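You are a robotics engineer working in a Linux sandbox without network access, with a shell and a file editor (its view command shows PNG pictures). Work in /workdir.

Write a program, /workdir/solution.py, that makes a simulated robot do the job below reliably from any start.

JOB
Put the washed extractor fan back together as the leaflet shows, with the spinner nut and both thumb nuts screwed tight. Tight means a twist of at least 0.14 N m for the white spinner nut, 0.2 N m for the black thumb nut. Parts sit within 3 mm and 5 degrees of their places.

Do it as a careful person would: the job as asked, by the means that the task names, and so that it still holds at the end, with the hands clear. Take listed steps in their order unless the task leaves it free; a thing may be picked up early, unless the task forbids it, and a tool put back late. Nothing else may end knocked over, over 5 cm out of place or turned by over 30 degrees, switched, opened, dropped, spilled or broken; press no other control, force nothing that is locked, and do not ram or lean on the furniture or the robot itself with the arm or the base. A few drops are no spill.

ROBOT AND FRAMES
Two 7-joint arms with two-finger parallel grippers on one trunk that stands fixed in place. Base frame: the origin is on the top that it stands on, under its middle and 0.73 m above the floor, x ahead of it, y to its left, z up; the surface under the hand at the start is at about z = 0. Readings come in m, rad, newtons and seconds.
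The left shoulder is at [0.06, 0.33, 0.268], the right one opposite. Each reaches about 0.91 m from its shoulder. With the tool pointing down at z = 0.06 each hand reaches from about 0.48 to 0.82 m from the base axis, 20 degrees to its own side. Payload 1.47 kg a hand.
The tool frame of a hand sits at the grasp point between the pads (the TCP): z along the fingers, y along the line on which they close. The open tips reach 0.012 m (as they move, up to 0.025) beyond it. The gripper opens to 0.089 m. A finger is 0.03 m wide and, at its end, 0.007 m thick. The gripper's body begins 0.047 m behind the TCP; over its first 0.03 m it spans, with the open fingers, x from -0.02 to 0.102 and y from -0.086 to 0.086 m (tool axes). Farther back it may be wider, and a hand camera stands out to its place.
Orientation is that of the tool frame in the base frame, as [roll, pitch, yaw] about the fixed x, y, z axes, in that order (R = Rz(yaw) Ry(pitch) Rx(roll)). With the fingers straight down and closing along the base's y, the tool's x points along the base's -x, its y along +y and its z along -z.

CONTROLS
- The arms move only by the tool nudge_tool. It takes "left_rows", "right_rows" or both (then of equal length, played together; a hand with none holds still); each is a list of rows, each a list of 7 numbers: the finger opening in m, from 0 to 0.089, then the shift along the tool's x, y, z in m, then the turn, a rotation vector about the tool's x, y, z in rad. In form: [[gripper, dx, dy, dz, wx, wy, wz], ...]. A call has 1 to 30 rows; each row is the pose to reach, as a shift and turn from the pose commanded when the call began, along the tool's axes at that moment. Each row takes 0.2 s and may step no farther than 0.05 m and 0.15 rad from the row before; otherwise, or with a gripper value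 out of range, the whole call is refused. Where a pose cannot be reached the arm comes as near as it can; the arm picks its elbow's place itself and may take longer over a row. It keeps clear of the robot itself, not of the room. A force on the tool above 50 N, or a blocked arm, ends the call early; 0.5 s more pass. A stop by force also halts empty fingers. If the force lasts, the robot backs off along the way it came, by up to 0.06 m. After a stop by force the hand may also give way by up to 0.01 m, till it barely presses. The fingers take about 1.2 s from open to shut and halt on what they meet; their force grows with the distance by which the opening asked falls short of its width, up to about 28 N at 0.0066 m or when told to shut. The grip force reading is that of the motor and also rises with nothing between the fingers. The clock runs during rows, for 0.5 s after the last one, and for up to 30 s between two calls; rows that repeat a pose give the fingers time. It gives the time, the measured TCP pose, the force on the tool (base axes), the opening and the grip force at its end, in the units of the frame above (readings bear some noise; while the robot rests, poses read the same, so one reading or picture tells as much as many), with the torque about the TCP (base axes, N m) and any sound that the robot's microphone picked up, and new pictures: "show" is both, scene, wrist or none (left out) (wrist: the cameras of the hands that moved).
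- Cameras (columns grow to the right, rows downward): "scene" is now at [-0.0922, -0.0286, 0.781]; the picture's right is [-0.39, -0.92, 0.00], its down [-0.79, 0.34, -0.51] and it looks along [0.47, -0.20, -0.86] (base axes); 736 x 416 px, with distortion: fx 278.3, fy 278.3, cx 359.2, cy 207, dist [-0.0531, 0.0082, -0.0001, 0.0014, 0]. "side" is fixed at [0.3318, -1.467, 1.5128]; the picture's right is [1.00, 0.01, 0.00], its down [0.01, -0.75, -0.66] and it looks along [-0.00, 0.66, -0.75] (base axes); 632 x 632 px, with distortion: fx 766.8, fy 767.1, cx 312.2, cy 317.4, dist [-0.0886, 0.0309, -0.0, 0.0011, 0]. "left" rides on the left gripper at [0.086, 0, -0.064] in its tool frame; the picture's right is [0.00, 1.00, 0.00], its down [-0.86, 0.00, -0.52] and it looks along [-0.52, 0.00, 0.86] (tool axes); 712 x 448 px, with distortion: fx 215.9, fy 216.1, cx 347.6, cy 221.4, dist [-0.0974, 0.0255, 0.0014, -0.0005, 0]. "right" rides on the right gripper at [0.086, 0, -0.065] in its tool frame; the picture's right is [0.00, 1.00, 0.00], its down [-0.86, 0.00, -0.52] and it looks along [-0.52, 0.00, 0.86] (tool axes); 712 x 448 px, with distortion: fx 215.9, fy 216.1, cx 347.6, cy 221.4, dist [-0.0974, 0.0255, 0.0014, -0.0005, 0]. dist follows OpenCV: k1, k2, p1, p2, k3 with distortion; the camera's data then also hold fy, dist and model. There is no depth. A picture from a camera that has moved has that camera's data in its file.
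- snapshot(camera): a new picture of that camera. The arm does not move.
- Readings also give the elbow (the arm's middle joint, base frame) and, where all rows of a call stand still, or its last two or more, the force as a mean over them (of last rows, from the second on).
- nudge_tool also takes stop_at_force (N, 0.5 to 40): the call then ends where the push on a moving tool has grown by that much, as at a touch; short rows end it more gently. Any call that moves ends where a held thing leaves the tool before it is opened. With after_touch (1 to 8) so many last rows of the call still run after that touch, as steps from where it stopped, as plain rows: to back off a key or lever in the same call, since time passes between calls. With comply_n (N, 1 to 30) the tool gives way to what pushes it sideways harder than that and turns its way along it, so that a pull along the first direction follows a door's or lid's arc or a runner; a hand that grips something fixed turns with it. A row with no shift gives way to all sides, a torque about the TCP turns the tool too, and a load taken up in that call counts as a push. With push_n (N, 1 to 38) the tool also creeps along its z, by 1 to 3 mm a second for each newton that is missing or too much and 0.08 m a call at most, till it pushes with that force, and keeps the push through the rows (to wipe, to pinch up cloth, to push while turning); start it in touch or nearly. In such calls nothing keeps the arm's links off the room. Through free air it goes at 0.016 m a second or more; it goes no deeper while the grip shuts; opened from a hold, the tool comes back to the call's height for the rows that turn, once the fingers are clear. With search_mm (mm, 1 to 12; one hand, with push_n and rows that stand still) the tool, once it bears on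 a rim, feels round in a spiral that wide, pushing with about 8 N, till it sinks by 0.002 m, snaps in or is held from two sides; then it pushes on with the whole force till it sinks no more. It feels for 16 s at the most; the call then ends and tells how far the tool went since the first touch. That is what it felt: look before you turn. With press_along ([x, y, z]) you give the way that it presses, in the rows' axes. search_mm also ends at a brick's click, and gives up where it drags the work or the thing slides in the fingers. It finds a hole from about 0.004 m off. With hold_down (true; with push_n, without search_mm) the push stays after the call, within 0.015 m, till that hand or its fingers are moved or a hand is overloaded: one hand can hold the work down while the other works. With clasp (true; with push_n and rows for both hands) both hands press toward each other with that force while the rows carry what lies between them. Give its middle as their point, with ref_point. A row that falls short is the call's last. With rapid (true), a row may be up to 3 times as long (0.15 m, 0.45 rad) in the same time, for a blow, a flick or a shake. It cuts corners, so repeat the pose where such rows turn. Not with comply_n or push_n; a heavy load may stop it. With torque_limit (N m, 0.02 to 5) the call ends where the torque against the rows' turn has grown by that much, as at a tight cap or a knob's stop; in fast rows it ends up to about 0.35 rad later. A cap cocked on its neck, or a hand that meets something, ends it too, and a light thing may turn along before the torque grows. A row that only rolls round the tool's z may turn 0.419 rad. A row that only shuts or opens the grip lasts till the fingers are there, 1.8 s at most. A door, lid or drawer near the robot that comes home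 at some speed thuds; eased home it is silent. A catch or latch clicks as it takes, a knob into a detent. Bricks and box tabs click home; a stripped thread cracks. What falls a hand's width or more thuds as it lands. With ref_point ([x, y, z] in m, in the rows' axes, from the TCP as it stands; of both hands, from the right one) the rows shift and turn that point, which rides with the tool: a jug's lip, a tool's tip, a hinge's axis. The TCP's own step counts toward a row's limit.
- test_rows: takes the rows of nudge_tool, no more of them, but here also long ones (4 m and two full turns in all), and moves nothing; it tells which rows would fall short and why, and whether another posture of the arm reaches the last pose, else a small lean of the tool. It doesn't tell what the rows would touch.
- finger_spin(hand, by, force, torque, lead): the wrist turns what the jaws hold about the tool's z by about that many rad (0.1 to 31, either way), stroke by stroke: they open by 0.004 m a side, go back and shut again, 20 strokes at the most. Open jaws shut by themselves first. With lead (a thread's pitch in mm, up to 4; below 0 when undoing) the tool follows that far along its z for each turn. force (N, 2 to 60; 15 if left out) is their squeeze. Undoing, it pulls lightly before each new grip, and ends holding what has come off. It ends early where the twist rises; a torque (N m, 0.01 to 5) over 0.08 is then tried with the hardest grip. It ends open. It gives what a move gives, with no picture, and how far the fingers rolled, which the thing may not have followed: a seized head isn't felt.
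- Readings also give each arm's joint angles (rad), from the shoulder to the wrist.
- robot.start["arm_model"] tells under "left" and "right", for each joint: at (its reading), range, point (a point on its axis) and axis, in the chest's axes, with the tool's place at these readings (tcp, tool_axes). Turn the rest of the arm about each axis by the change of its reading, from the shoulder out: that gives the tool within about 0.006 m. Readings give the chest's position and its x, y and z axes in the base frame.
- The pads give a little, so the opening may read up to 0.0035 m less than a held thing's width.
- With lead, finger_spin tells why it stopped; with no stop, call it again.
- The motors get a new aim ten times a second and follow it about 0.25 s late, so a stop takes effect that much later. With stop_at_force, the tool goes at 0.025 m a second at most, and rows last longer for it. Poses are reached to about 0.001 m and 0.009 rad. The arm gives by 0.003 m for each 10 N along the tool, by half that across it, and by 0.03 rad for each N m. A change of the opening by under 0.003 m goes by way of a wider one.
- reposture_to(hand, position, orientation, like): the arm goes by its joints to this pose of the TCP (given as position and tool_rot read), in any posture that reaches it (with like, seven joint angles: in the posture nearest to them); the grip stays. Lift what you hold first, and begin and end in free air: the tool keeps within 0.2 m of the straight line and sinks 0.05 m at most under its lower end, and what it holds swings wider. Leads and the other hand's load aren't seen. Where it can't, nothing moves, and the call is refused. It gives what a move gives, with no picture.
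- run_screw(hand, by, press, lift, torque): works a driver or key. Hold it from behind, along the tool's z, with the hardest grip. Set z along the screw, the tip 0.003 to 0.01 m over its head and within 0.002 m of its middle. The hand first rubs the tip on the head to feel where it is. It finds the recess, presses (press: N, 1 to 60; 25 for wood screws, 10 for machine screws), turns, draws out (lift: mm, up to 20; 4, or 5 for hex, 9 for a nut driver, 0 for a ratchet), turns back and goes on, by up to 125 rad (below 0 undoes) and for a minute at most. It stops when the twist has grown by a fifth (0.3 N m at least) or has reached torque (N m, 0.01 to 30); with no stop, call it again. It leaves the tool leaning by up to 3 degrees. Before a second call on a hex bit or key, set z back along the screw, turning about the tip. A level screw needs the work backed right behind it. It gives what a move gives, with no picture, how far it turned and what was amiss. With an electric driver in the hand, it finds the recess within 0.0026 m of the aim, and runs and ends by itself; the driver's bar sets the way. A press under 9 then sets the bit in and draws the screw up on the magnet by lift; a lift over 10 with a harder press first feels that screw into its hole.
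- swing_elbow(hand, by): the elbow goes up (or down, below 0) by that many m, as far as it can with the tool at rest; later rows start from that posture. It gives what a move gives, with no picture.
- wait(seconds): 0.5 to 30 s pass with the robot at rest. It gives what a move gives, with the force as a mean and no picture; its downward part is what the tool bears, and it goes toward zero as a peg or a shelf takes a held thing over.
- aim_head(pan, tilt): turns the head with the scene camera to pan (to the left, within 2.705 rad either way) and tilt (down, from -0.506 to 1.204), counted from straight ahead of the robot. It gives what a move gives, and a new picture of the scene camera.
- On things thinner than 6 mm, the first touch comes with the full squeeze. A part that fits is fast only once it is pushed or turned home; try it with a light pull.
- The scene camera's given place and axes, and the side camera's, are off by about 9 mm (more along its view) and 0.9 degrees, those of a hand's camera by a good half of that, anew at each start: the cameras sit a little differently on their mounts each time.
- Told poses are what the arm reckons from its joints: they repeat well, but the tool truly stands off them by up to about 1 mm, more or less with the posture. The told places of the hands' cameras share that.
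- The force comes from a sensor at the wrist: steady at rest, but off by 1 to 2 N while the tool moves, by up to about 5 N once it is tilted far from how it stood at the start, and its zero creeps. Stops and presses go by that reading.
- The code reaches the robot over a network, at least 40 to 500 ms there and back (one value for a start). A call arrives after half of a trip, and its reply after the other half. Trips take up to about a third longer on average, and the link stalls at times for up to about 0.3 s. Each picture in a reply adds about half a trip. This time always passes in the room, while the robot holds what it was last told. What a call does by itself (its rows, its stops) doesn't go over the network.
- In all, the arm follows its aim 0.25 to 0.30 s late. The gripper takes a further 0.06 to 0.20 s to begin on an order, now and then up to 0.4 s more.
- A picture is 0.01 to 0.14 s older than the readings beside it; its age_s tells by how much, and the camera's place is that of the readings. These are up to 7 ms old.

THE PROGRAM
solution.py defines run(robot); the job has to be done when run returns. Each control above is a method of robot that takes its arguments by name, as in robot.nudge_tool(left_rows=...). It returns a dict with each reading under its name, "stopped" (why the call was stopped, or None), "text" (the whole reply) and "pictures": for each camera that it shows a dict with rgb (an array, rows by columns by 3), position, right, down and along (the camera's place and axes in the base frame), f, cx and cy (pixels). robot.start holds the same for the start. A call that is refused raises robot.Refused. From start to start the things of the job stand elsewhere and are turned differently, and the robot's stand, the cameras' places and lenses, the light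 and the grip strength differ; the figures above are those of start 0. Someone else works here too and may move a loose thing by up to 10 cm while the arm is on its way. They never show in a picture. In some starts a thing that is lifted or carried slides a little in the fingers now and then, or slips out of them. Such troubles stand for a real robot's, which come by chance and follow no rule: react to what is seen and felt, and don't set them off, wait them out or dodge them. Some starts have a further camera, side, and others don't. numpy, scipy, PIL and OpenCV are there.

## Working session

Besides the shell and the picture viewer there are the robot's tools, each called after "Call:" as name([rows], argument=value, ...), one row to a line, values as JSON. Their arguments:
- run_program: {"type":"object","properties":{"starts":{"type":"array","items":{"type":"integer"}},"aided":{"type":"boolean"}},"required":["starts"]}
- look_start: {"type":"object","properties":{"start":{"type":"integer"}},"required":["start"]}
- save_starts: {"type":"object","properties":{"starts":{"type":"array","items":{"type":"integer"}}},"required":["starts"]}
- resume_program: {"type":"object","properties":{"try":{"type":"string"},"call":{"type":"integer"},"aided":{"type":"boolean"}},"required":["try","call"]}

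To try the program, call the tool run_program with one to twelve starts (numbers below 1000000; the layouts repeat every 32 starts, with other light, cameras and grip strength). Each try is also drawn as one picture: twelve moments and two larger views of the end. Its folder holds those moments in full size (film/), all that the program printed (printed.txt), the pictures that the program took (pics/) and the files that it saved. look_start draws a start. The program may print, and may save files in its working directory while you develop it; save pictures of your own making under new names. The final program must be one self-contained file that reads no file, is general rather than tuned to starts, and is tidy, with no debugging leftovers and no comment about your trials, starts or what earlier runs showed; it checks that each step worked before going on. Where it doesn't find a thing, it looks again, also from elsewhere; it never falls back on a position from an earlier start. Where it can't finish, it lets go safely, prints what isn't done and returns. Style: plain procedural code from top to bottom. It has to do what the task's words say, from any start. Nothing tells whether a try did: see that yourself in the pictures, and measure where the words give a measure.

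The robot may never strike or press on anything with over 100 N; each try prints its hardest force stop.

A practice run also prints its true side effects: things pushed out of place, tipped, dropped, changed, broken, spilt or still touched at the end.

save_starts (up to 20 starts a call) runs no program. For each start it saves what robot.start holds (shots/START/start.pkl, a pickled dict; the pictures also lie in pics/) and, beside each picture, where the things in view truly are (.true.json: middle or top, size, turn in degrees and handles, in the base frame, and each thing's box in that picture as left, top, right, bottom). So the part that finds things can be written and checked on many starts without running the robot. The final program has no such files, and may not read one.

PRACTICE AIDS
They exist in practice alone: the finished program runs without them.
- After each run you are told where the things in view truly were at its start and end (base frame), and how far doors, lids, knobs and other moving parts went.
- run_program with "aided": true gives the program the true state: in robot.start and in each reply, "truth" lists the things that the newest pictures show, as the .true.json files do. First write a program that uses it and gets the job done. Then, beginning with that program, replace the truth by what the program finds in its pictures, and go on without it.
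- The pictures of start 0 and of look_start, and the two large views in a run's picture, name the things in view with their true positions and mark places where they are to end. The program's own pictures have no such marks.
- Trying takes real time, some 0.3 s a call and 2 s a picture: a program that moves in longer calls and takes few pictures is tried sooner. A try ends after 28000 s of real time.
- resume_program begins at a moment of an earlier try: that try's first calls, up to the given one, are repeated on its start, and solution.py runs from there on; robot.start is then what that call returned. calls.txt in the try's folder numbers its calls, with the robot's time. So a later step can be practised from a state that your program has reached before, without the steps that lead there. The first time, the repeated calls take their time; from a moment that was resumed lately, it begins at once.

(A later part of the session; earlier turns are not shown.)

View /workdir/v/a.png

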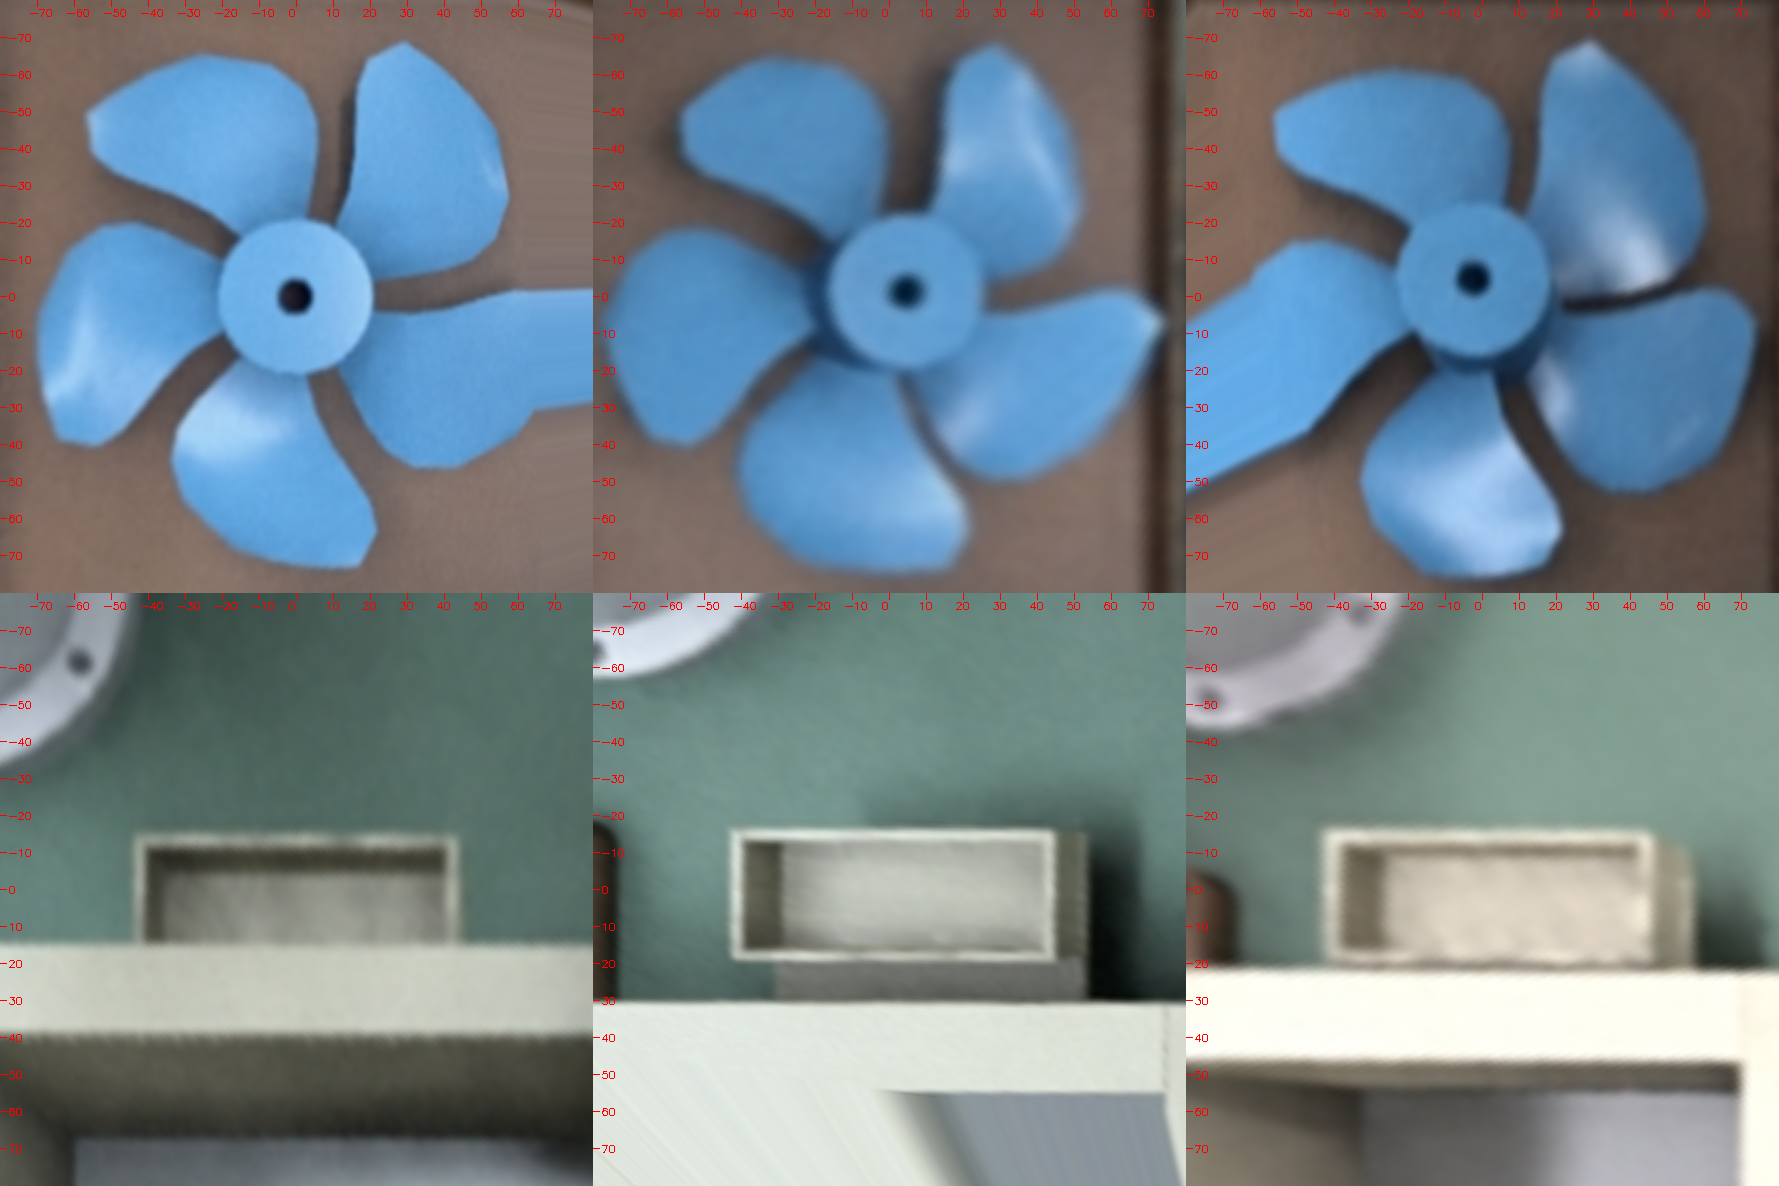

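```bash
cd /workdir && ls && wc -l src/* tools/* && cat src/10_shapes.py
```

```text
pics
runs
shots
solution.py
src
start0
tools
v
  121 src/10_shapes.py
  184 src/20_vision.py
  126 src/30_motion.py
   28 src/40_find.py
   19 src/debug.py
   37 src/main_collect.py
   52 tools/ba.py
    5 tools/build.sh
    2 tools/cal0_left.npy
    1 tools/cal0_right.npy
   48 tools/cam.py
   49 tools/geo.py
   17 tools/leaf.py
   29 tools/lib0.py
   26 tools/m1.py
   14 tools/m2.py
   26 tools/m3.py
   15 tools/mont.py
   36 tools/off.py
   18 tools/summ.py
  853 total
"""Puts the extractor fan back together in the order of its leaflet.

Poses are 4 x 4 matrices in the base frame; lengths are in metres. The origin
of a part lies under its middle. A hand's heading is the direction of its tool
x axis, the side on which its camera rides.
"""
import cv2
import numpy as np
from scipy.optimize import least_squares
from scipy.spatial.transform import Rotation

# ---------------------------------------------------------------- dimensions

HANDS = ("right", "left")
ARM_FOOT = {"left": np.array([0.06, 0.33]), "right": np.array([0.06, -0.33])}
SIDE = {"left": 1.0, "right": -1.0}
TIP = 0.0245             # from the TCP to the tips of nearly shut fingers
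WIDE_OPEN = 0.089
TRAVEL_HEIGHT = 0.175
TRAY_FLOOR = 0.004

RIM_TOP = 0.084
RIM_OUTER = 0.108
RIM_INNER = 0.086
STUD_Y = 0.098
STUD_TOP = 0.114
SHAFT_TOP = 0.084
POCKET_X = -0.135
POCKET_TOP = 0.070
PLATE_TOP = 0.005
RAIL_TOP = 0.014
SLOT_PITCH = 0.022
SLAT_TOP = 0.019
BAR_TOP = 0.005


class Trouble(Exception):
    """A step did not work out."""


# --------------------------------------------------------------------- poses

def shift(x=0.0, y=0.0, z=0.0):
    pose = np.eye(4)
    pose[:3, 3] = x, y, z
    return pose


def turn(x=0.0, y=0.0, z=0.0):
    pose = np.eye(4)
    pose[:3, :3] = Rotation.from_rotvec([x, y, z]).as_matrix()
    return pose


def upright(x, y, z, yaw=0.0):
    return shift(x, y, z) @ turn(z=yaw)


DOWN = turn(x=np.pi)


def pointing_down(x, y, z, heading):
    return upright(x, y, z, heading) @ DOWN


def yaw_of(pose):
    return np.arctan2(pose[1, 0], pose[0, 0])


def wrap(angle):
    return (angle + np.pi) % (2 * np.pi) - np.pi


def direction(angle):
    return np.array([np.cos(angle), np.sin(angle)])


def apply(pose, points):
    return np.asarray(points, float) @ pose[:3, :3].T + pose[:3, 3]


def as_step(pose):
    return np.r_[pose[:3, 3], Rotation.from_matrix(pose[:3, :3]).as_rotvec()]


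def from_step(step):
    return shift(*step[:3]) @ turn(*step[3:])


def apart(a, b):
    return np.linalg.norm(a[:2, 3] - b[:2, 3])


# ------------------------------------------------------------------ outlines
# An outline has a row for each point on a level edge of a part: its place, the
# direction across the edge, and 1 if the picture gets darker that way or 0 if
# it may change either way.

def edge(start, end, z, across, count, darker=1):
    share = ((np.arange(count) + 0.5) / count)[:, None]
    places = np.array(start) * (1 - share) + np.array(end) * share
    return np.c_[places, np.tile([z, *across, 0.0, darker], (count, 1))]


def oblong(x, y, half_x, half_y, z, outward, count_x, count_y, darker=1):
    a, b = half_x - 0.002, half_y - 0.002
    return np.vstack(
        [edge((x - a, y + s * half_y), (x + a, y + s * half_y), z, (0, s * outward), count_x, darker)
         for s in (1, -1)]
        + [edge((x + s * half_x, y - b), (x + s * half_x, y + b), z, (s * outward, 0), count_y, darker)
           for s in (1, -1)])


def circle(x, y, radius, z, outward, count, darker=1):
    ring = direction(np.arange(count) * 2 * np.pi / count).T
    return np.c_[[x, y] + radius * ring, np.full(count, z), outward * ring,
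                 np.zeros(count), np.full(count, darker)]


RIM = np.vstack([oblong(0, 0, RIM_OUTER, RIM_OUTER, RIM_TOP, 1, 24, 24),
                 oblong(0, 0, RIM_INNER, RIM_INNER, RIM_TOP, -1, 24, 24)])
```

```bash
cd /workdir && cat src/20_vision.py src/30_motion.py src/40_find.py
```

```text
# ------------------------------------------------------------------- cameras

def make_view(picture, hand, tool, gap):
    told = np.eye(4)
    told[:3, :3] = np.array([picture["right"], picture["down"], picture["along"]]).T
    told[:3, :3] = Rotation.from_matrix(told[:3, :3]).as_matrix()
    told[:3, 3] = picture["position"]
    image = cv2.GaussianBlur(picture["rgb"].astype(np.float32), (0, 0), 0.6)
    lens = (picture["f"], picture.get("fy", picture["f"]), picture["cx"], picture["cy"],
            *picture.get("dist", np.zeros(5)))
    return {"image": image, "told": told, "lens": lens, "hand": hand, "tool": tool, "gap": gap}


MOUNT = {hand: np.eye(4) for hand in HANDS}   # from a camera's told pose to its true one


def camera_of(view):
    return view["told"] @ MOUNT[view["hand"]]


def project(view, points):
    camera = camera_of(view)
    local = (points - camera[:3, 3]) @ camera[:3, :3]
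    depth = np.maximum(local[..., 2], 1e-3)
    x, y = np.clip(local[..., 0] / depth, -9, 9), np.clip(local[..., 1] / depth, -9, 9)
    fx, fy, cx, cy, k1, k2, p1, p2, k3 = view["lens"]
    r = x * x + y * y
    gain = 1 + r * (k1 + r * (k2 + r * k3))
    return np.stack([fx * (x * gain + 2 * p1 * x * y + p2 * (r + 2 * x * x)) + cx,
                     fy * (y * gain + p1 * (r + 2 * y * y) + 2 * p2 * x * y) + cy], -1)


def in_sight(view, points, margin=0.003):
    """Which points lie in the picture and are not hidden by the hand."""
    pixels = project(view, points)
    rows, columns = view["image"].shape[:2]
    seen = ((pixels > 3) & (pixels < [columns - 4, rows - 4])).all(-1)
    back = np.linalg.inv(view["tool"])
    eye = apply(back, camera_of(view)[:3, 3])
    local = apply(back, points)
    tip = TIP if view["gap"] < 0.05 else 0.018
    for x in (0.016, 0.0, -0.016):
        share = (eye[0] - x) / np.maximum(eye[0] - local[..., 0], 1e-6)
        y = abs(eye[1] + share * (local[..., 1] - eye[1])) - view["gap"] / 2
        z = eye[2] + share * (local[..., 2] - eye[2])
        thick = np.interp(z, [-0.03, -0.012, 0.008, 0.012], [0.06, 0.013, 0.013, 0.007])
        finger = (z < tip + margin) & (y > -margin) & (y < thick + margin)
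        seen &= ~((share < 1) & (finger | (z < -0.03)))
    return seen


def sample(image, pixels):
    pixels = pixels.astype(np.float32)
    return cv2.remap(image, pixels[..., 0], pixels[..., 1], cv2.INTER_CUBIC,
                     borderMode=cv2.BORDER_REPLICATE)


def plan_view(view, middle, half, z, step):
    """The picture laid onto a level plane: its colours, what is in sight, and the places."""
    half = np.broadcast_to(half, 2)
    xs, ys = (middle[i] + np.arange(-half[i], half[i], step) for i in (0, 1))
    places = np.stack([*np.meshgrid(xs, ys, indexing="ij"), np.full((len(xs), len(ys)), z)], -1)
    return sample(view["image"], project(view, places)), in_sight(view, places), places


# ---------------------------------------------------------- fitting outlines

def find_edges(view, outline, pose, reach):
    """The strongest edge within reach (pixels) across each point of the outline."""
    points = apply(pose, outline[:, :3])
    across = outline[:, 3:6] @ pose[:3, :3].T
    pixels = project(view, points)
    along = project(view, points + 1e-4 * np.cross(across, pose[:3, 2])) - pixels
    normals = np.c_[-along[:, 1], along[:, 0]]
    normals /= np.linalg.norm(normals, axis=1, keepdims=True) + 1e-12
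    normals *= np.sign((normals * (project(view, points + 1e-4 * across) - pixels)).sum(1))[:, None]
    offsets = np.arange(-reach - 1, reach + 1.01, 0.5)
    profile = sample(view["image"], pixels[:, None] + offsets[:, None] * normals[:, None])
    drop = profile[:, :-2] - profile[:, 2:]
    strength = np.where(outline[:, 6:] > 0, drop.mean(2), np.sqrt((drop ** 2).mean(2)))
    best = strength[:, 1:-1].argmax(1) + 1
    before, peak, after = (strength[np.arange(len(best)), best + k] for k in (-1, 0, 1))
    offset = offsets[best + 1] + 0.25 * (before - after) / np.minimum(before - 2 * peak + after, -1e-6)
    seen = in_sight(view, points)
    found = seen & (peak > 2.5 + 0.02 * profile.mean((1, 2))) & (peak >= before) & (peak >= after)
    return {"pixels": pixels + normals * offset[:, None], "normals": normals,
            "found": found, "seen": seen}


def edge_errors(view, outline, pose, edges):
    error = ((edges["pixels"] - project(view, apply(pose, outline[:, :3]))) * edges["normals"]).sum(1)
    return error[edges["found"]]


FLAT = (0.01, 0.01, 0, 0, 0, 0.1)
RAISED = (0.01, 0.01, 0.01, 0, 0, 0.1)
FREE = (0.01, 0.01, 0.01, 0.1, 0.1, 0.1)


def refine(views, outline, pose, leeway=FLAT, reaches=(5, 3, 1.5, 1.5)):
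    """Fits an outline to the edges; leeway is the doubt along and about the part's axes.

    Gives the pose and the share of the outline in sight that agrees with it.
    Glare widens bright things, so all edges may also lie off by a common amount.
    """
    leeway = np.array(leeway, float)
    amounts = np.zeros(7)

    def moved(values):
        return pose @ from_step(values[:6] * leeway)

    def errors(values):
        here = moved(values)
        return np.concatenate([edge_errors(view, outline, here, found)
                               - 0.05 * values[6] * outline[found["found"], 6]
                               for view, found in zip(views, edges)] + [0.2 * values])

    for reach in reaches:
        edges = [find_edges(view, outline, moved(amounts), reach) for view in views]
        result = least_squares(errors, amounts, loss="cauchy", f_scale=reach / 4, max_nfev=12)
        amounts = result.x
    seen = sum(found["seen"].sum() for found in edges)
    agreeing = (abs(result.fun[:-7]) < 0.7).sum()
    return moved(amounts), agreeing / max(seen, 0.4 * len(outline))


def search(view, outline, middle, half, z, yaws, step=0.002, count=3):
    """The poses, best first, at which an outline lying at height z matches the picture."""
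    level = np.median(outline[:, 2])
    size = np.linalg.norm(outline[:, :2], axis=1).max() + 2 * step
    colours, seen, places = plan_view(view, middle, np.add(half, size), z + level, step)
    grey = cv2.GaussianBlur(np.log(np.maximum(colours.mean(2), 0) + 25), (0, 0), 0.8)
    slope = np.stack(np.gradient(-grey), -1) * seen[..., None]
    slope /= np.linalg.norm(slope, axis=2, keepdims=True) + 0.03
    slope = cv2.GaussianBlur(slope, (0, 0), 0.8)
    pad = int(size / step)
    rows, columns = grey.shape[0] - 2 * pad, grey.shape[1] - 2 * pad
    best, best_yaw = np.full((rows, columns), -1.0), np.zeros((rows, columns))
    for yaw in yaws:
        spin = turn(z=yaw)[:2, :2]
        score = np.zeros((rows, columns), np.float32)
        for (i, j), across in zip(np.round(outline[:, :2] @ spin.T / step).astype(int) + pad,
                                  (outline[:, 3:5] @ spin.T).astype(np.float32)):
            patch = slope[i:i + rows, j:j + columns]
            score += patch[..., 0] * across[0] + patch[..., 1] * across[1]
        best_yaw[score > best] = yaw
        best = np.maximum(best, score)
    poses = []
    for _ in range(count):
        i, j = np.unravel_index(best.argmax(), best.shape)
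        poses.append((best[i, j] / len(outline), upright(*places[i + pad, j + pad, :2], z, best_yaw[i, j])))
        best[max(i - 5, 0):i + 6, max(j - 5, 0):j + 6] = -1
    return poses


def solve_mount(views, rim):
    """Finds how a camera sits on its mount from views of the frame's rim."""
    hand = views[0]["hand"]
    used, edges = [], []
    for view in views:
        guesses = [search(view, RIM[::2], rim[:2, 3], 0.04, z, yaw_of(rim) + np.arange(-0.06, 0.07, 0.03), count=1)[0]
                   for z in (-0.016, -0.008, 0.0, 0.008, 0.016)]
        pose, share = refine([view], RIM, max(guesses, key=lambda guess: guess[0])[1], FREE)
        if share > 0.5:
            used.append(view)
            edges.append(find_edges(view, RIM, pose, 1.5))
    if len(used) < len(views) - 1:
        return None

    def errors(values):
        MOUNT[hand] = from_step(values[:6] * 0.01)
        pose = rim @ upright(*values[6:8] * 0.01, 0, values[8] * 0.01)
        return np.concatenate([edge_errors(view, RIM, pose, found) - 0.1 * values[9]
                               for view, found in zip(used, edges)] + [0.3 * values[:6]])

    values = np.zeros(10)
    for scale in (3.0, 0.3):
        values = least_squares(errors, values, loss="soft_l1", f_scale=scale).x
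    if np.median(abs(errors(values))) > 0.6:
        MOUNT[hand] = np.eye(4)
        return None
    return rim @ upright(*values[6:8] * 0.01, 0, values[8] * 0.01)


# -------------------------------------------------------------------- motion

ARM = {hand: {} for hand in HANDS}   # the commanded pose and opening of each hand
LAST = {}                            # the newest readings


def tool_of(hand):
    pose = shift(*LAST[hand + "_position"])
    pose[:3, :3] = Rotation.from_euler("xyz", LAST[hand + "_tool_rot"]).as_matrix()
    return pose


def gap_of(hand):
    return LAST[hand + "_finger_gap"]


def rows_for(hand, poses, gap):
    back = np.linalg.inv(ARM[hand]["aim"])
    return [[float(gap), *map(float, as_step(back @ pose))] for pose in poses]


def play(robot, hand, poses, gap=None, **options):
    """Takes the tool through closely spaced poses; tells why it stopped, or None."""
    arm = ARM[hand]
    if gap is not None:
        arm["gap"] = float(np.clip(gap, 0, WIDE_OPEN))
    for first in range(0, len(poses), 20):
        part = poses[first:first + 20]
        LAST.update(robot.nudge_tool(**{hand + "_rows": rows_for(hand, part, arm["gap"])}, **options))
        arm["aim"] = part[-1]
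        miss = as_step(np.linalg.inv(arm["aim"]) @ tool_of(hand))
        if LAST["stopped"] or np.linalg.norm(miss[:3]) > 0.004 or np.linalg.norm(miss[3:]) > 0.04:
            arm["aim"] = tool_of(hand)
            return LAST["stopped"] or "short of the aim"
        if not options:
            arm["aim"] = arm["aim"] @ from_step(0.25 * miss)
    return None


def line(start, end, step=0.03, spin=0.12):
    whole = as_step(np.linalg.inv(start) @ end)
    count = int(max(np.linalg.norm(whole[:3]) / step, np.linalg.norm(whole[3:]) / spin)) + 1
    return [start @ from_step(whole * (k + 1) / count) for k in range(count)]


def bearing(hand, place):
    offset = place[:2] - ARM_FOOT[hand]
    return np.arctan2(offset[1], offset[0]), np.linalg.norm(offset)


def twist_of(hand, pose):
    """The heading counted from the arm's own direction; the wrist stops near +-pi."""
    return wrap(yaw_of(pose) - bearing(hand, pose[:3, 3])[0])


def swing(hand, start, end):
    """Poses from start to end that keep off the arm's foot and the wrist's stop."""
    wrist = SIDE[hand] * LAST[hand + "_joint angles"][6]
    twists = [wrist + wrap(twist_of(hand, start) - wrist), twist_of(hand, end)]
    angles, radii = np.array([bearing(hand, pose[:3, 3]) for pose in (start, end)]).T
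    leans = np.array([as_step(np.linalg.inv(pointing_down(*pose[:3, 3], yaw_of(pose))) @ pose)
                      for pose in (start, end)])
    dense = []
    for share in np.linspace(0, 1, 201):
        mix = np.array([1 - share, share])
        chord = mix @ [start[:3, 3], end[:3, 3]]
        radius = max(bearing(hand, chord)[1], min(0.28, mix @ radii))
        place = ARM_FOOT[hand] + radius * direction(mix @ angles)
        dense.append(pointing_down(*place, chord[2], mix @ (angles + twists)) @ from_step(mix @ leans))
    steps = [as_step(np.linalg.inv(a) @ b) for a, b in zip(dense, dense[1:])]
    cost = np.cumsum([0] + [max(np.linalg.norm(s[:3]) / 0.04, np.linalg.norm(s[3:]) / 0.13) for s in steps])
    marks = np.linspace(0, cost[-1], int(cost[-1]) + 2)[1:-1]
    return [dense[np.searchsorted(cost, mark)] for mark in marks] + [end]


def lifted(pose, height):
    return shift(z=max(height - pose[2, 3], 0.0)) @ pose


def route(hand, start, end, height=TRAVEL_HEIGHT):
    """Up to the given height, across, and down again."""
    over_start, over_end = lifted(start, height), lifted(end, height)
    poses = swing(hand, over_start, over_end)
    if start[2, 3] < height - 0.003:
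        poses = line(start, over_start) + poses
    if end[2, 3] < height - 0.003:
        poses = poses + line(over_end, end)
    return poses


def reposture(robot, hand, pose):
    """Goes to a pose in free air in the plain posture, with the elbow up."""
    sign = -SIDE[hand]
    like = [sign * bearing(hand, pose[:3, 3])[0], -0.2, 0.0, 2.2, 0.0, 1.0, -sign * twist_of(hand, pose)]
    try:
        LAST.update(robot.reposture_to(
            hand=hand, position=[float(v) for v in pose[:3, 3]], like=[float(v) for v in like],
            orientation=[float(v) for v in Rotation.from_matrix(pose[:3, :3]).as_euler("xyz")]))
    except robot.Refused:
        return
    ARM[hand]["aim"] = tool_of(hand)


def go(robot, hand, pose, gap=None, height=TRAVEL_HEIGHT):
    stop = play(robot, hand, route(hand, ARM[hand]["aim"], pose, height), gap)
    if stop:
        raise Trouble(f"the {hand} hand was stopped on its way ({stop})")


def look(robot, hand):
    picture = robot.snapshot(camera=hand)["pictures"][hand]
    return make_view(picture, hand, tool_of(hand), gap_of(hand))


def camera_over(hand, place, height, heading):
    """The tool pose, at that height, that has the camera straight above a place."""
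    return pointing_down(*(place[:2] - 0.086 * direction(heading)), height, heading)


def park(robot, hand):
    angle = 1.35 * SIDE[hand]
    rest = pointing_down(*(ARM_FOOT[hand] + 0.36 * direction(angle)), 0.28, angle)
    if apart(ARM[hand]["aim"], rest) > 0.02:
        go(robot, hand, rest, height=0.2)


# ------------------------------------------------------------ finding things

def survey(robot, hand):
    views = []
    for angle in (-1.9, -1.2, -0.5, 0.2, 0.9, 1.5) if hand == "right" else (0.8, 0.1, -0.6, -1.2):
        place = ARM_FOOT[hand] + 0.33 * direction(angle)
        go(robot, hand, pointing_down(*place, 0.27, angle + SIDE[hand] * np.pi / 2), WIDE_OPEN)
        views.append(look(robot, hand))
    return views


def spot_frame(views):
    yaws = np.arange(-np.pi / 4, np.pi / 4, 0.06)
    guesses = [(*search(view, RIM[::3], (0.35, 0.0), (0.2, 0.45), 0.0, yaws, 0.004, 1)[0], view) for view in views]
    _, pose, view = max(guesses, key=lambda guess: guess[0])
    pose, share = refine([view], RIM, pose, RAISED, (8, 5, 3, 1.5))
    return upright(*pose[:2, 3], 0, yaw_of(pose))


def calibrate(robot, hand, rim):
    views = []
    for x, y, height, heading in ((0, -0.07, 0.19, -1.57), (0.06, -0.05, 0.15, -0.3), (0.08, 0, 0.22, 0),
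                                  (0.06, 0.05, 0.15, 0.3), (0, 0.07, 0.19, 1.57)):
        go(robot, hand, camera_over(hand, rim[:2, 3] + [x, y], height, heading), WIDE_OPEN, 0.15)
        views.append(look(robot, hand))
    return solve_mount(views, rim)
```

```bash
cd /workdir && cat src/main_collect.py src/debug.py tools/build.sh tools/off.py tools/mont.py; ls runs; ls runs/007_start0 runs/007_start0/pics | head -60
```

```text
def run(robot):
    LAST.update(robot.start)
    for hand in HANDS:
        ARM[hand].update(aim=tool_of(hand), gap=WIDE_OPEN)
    for hand in HANDS:
        park(robot, hand)
        dbg(hand, LAST[hand + '_joint angles'])
    _tag[0] = 'survey'
    views = survey(robot, 'right')
    rim = spot_frame(views); dbg('spot', mm(rim))
    _tag[0] = 'cal'
    rim = calibrate(robot, 'right', rim); dbg('rim', mm(rim), np.round(as_step(MOUNT['right']) * 1000, 1))
    T = {t['name'] + str(t['centre']): t for t in robot.start['truth']}
    for t in T.values():
        if any(k in t['name'] for k in ('collar', 'nut', 'oil', 'propeller')):
            c = np.array(t['centre']); a, r = bearing('right', c)
            _tag[0] = t['name']
            head = a if r > 0.3 else a + (2.0 if a < 0.5 else -2.0)
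            if r < 0.2: c[:2] = ARM_FOOT['right'] + 0.17 * direction(a)
            try:
                go(robot, 'right', camera_over('right', c, 0.075 if abs(c[1] - rim[1, 3]) > 0.22 else 0.15, head), 0.05); look(robot, 'right')
            except Trouble as e: dbg(t['name'], e)
    _tag[0] = 'slats'
    sl = np.mean([t['centre'] for t in T.values() if 'slat' in t['name']], 0)
    go(robot, 'right', camera_over('right', sl + [0, -0.05, 0], 0.1, -1.57), 0.014); look(robot, 'right')
    park(robot, 'right')
    _tag[0] = 'survey'
    views = survey(robot, 'left')
    _tag[0] = 'cal'
    rim = calibrate(robot, 'left', rim); dbg('rim', mm(rim), np.round(as_step(MOUNT['left']) * 1000, 1))
    for t in T.values():
        if any(k in t['name'] for k in ('panel', 'bar')):
            _tag[0] = t['name']
            go(robot, 'left', camera_over('left', np.array(t['centre']) + [0.06, 0, 0], 0.11, 0), 0.05); look(robot, 'left')
    dbg(truth('frame'), LAST['left_joint angles'])


import pickle as _pk, time as _tm
np.set_printoptions(suppress=True, linewidth=200)
_views = []
_look = look
def look(robot, hand):
    v = _look(robot, hand)
    _views.append({**{k: x for k, x in v.items() if k != 'image'}, 'mount': MOUNT[hand].copy(), 't': LAST['time_s'], 'tag': _tag[0]})
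    _pk.dump(_views, open('views.pkl', 'wb'))
    return v
_tag = ['']
_log = open('log.txt', 'w')
def dbg(*a):
    print(f"[{LAST.get('time_s', 0):.0f} v{len(_views) - 1}]", *a, file=_log, flush=True)
def mm(T):
    return np.round(np.r_[T[:3, 3] * 1000, np.degrees(yaw_of(T))], 1)
def truth(name):
    return [t for t in LAST.get('truth', []) if name in t['name']]
#!/bin/bash
# build.sh main_file [nodebug]
cd /workdir
if [ -z "$2" ]; then cat src/[0-9]*.py src/debug.py $1 > solution.py; else cat src/[0-9]*.py $1 > solution.py; fi
python3 -c "import ast;ast.parse(open('solution.py').read())"
import glob,json,pickle,numpy as np,cv2,sys,os
np.set_printoptions(suppress=True,linewidth=200)
exec(''.join(open(f).read() for f in sorted(glob.glob('/workdir/src/[0-9]*.py'))))
def mm(T): return np.round(np.r_[T[:3,3]*1000,np.degrees(yaw_of(T))],1)
def load_run(d):
    d=glob.glob(f'/workdir/runs/{d}*')[0]
    V=pickle.load(open(d+'/views.pkl','rb'))
    fs=[f for f in sorted(glob.glob(d+'/pics/*.json'),key=lambda f:int(os.path.basename(f).split('_')[0])) if ('left' in f or 'right' in f) and 'true' not in f]
    J=[(f,json.load(open(f))) for f in fs]
    k=0
    for v in V:
        while not(v['hand'] in os.path.basename(J[k][0]) and np.allclose(J[k][1]['position'],v['told'][:3,3],atol=2e-5)): k+=1
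        v['file']=J[k][0].replace('.json','.png'); k+=1
        v['rgb']=cv2.imread(v['file'])[:,:,::-1].copy()
        v['image']=cv2.GaussianBlur(v['rgb'].astype(np.float32),(0,0),0.6)
        MOUNT[v['hand']]=v['mount']
    return V
def true_things(start):
    th={}
    for f in glob.glob(f'/workdir/shots/{start%32}/pics/*.true.json'):
        for t in json.load(open(f))['things']: th[(t['name'],tuple(t['centre']))]=t
    return list(th.values())
def save(name,rgb): cv2.imwrite(name,np.ascontiguousarray(np.clip(rgb,0,255).astype(np.uint8)[:,:,::-1]))
def tile(ims,cols):
    H=max(i.shape[0] for i in ims);W=max(i.shape[1] for i in ims)
    ims=[cv2.copyMakeBorder(np.clip(i,0,255).astype(np.uint8),0,H-i.shape[0],0,W-i.shape[1],0) for i in ims]
    while len(ims)%cols: ims.append(ims[0]*0)
    return np.vstack([np.hstack(ims[i:i+cols]) for i in range(0,len(ims),cols)])
def draw(v,outline=None,pose=None,sc=1.0,text=None,im=None):
    if im is None: im=cv2.resize(v['rgb'],None,fx=sc,fy=sc,interpolation=cv2.INTER_CUBIC if sc>=1 else cv2.INTER_AREA)
    if outline is not None:
        P=apply(pose,outline[:,:3]); uv=(project(v,P)+.5)*sc-.5; ok=in_sight(v,P)
        for (a,b),o in zip(uv,ok):
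            if abs(a)<5000 and abs(b)<5000: cv2.circle(im,(int(round(a)),int(round(b))),0 if sc<2 else 1,(255,0,0) if o else (0,0,255),-1)
    if text is not None: cv2.putText(im,str(text),(3,14),0,0.5,(255,255,0),1)
    return im
import sys,cv2,numpy as np
# mont.py out cols scale crop(x0,y0,x1,y1 or -) files
out,cols,sc,crop=sys.argv[1],int(sys.argv[2]),float(sys.argv[3]),sys.argv[4]
ims=[]
for f in sys.argv[5:]:
    im=cv2.imread(f)
    if crop!='-':
        x0,y0,x1,y1=map(int,crop.split(',')); im=im[y0:y1,x0:x1]
    im=cv2.resize(im,None,fx=sc,fy=sc,interpolation=cv2.INTER_CUBIC if sc>=1 else cv2.INTER_AREA)
    cv2.putText(im,f.split('/')[-1][:-4],(3,14),0,0.5,(0,255,255),1)
    ims.append(im)
H=max(i.shape[0] for i in ims);W=max(i.shape[1] for i in ims)
ims=[cv2.copyMakeBorder(i,0,H-i.shape[0],0,W-i.shape[1],0) for i in ims]
while len(ims)%cols: ims.append(ims[0]*0)
cv2.imwrite(out,np.vstack([np.hstack(ims[i:i+cols]) for i in range(0,len(ims),cols)]))
003_start0
004_start0
005_start0
006_start0
007_start0
007_start19
runs/007_start0:
calls.txt
film
film.png
log.txt
pics
printed.txt
solution.py
views.pkl

runs/007_start0/pics:
000_left.json
000_left.png
000_right.json
000_right.png
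000_scene.json
000_scene.png
000_side.json
000_side.png
007_right.json
007_right.png
009_right.json
009_right.png
011_right.json
011_right.png
014_right.json
014_right.png
016_right.json
016_right.png
018_right.json
018_right.png
021_right.json
021_right.png
023_right.json
023_right.png
025_right.json
025_right.png
028_right.json
028_right.png
030_right.json
030_right.png
033_right.json
033_right.png
035_right.json
035_right.png
038_right.json
038_right.png
040_right.json
040_right.png
043_right.json
043_right.png
045_right.json
045_right.png
049_left.json
049_left.png
052_left.json
052_left.png
054_left.json
054_left.png
056_left.json
```

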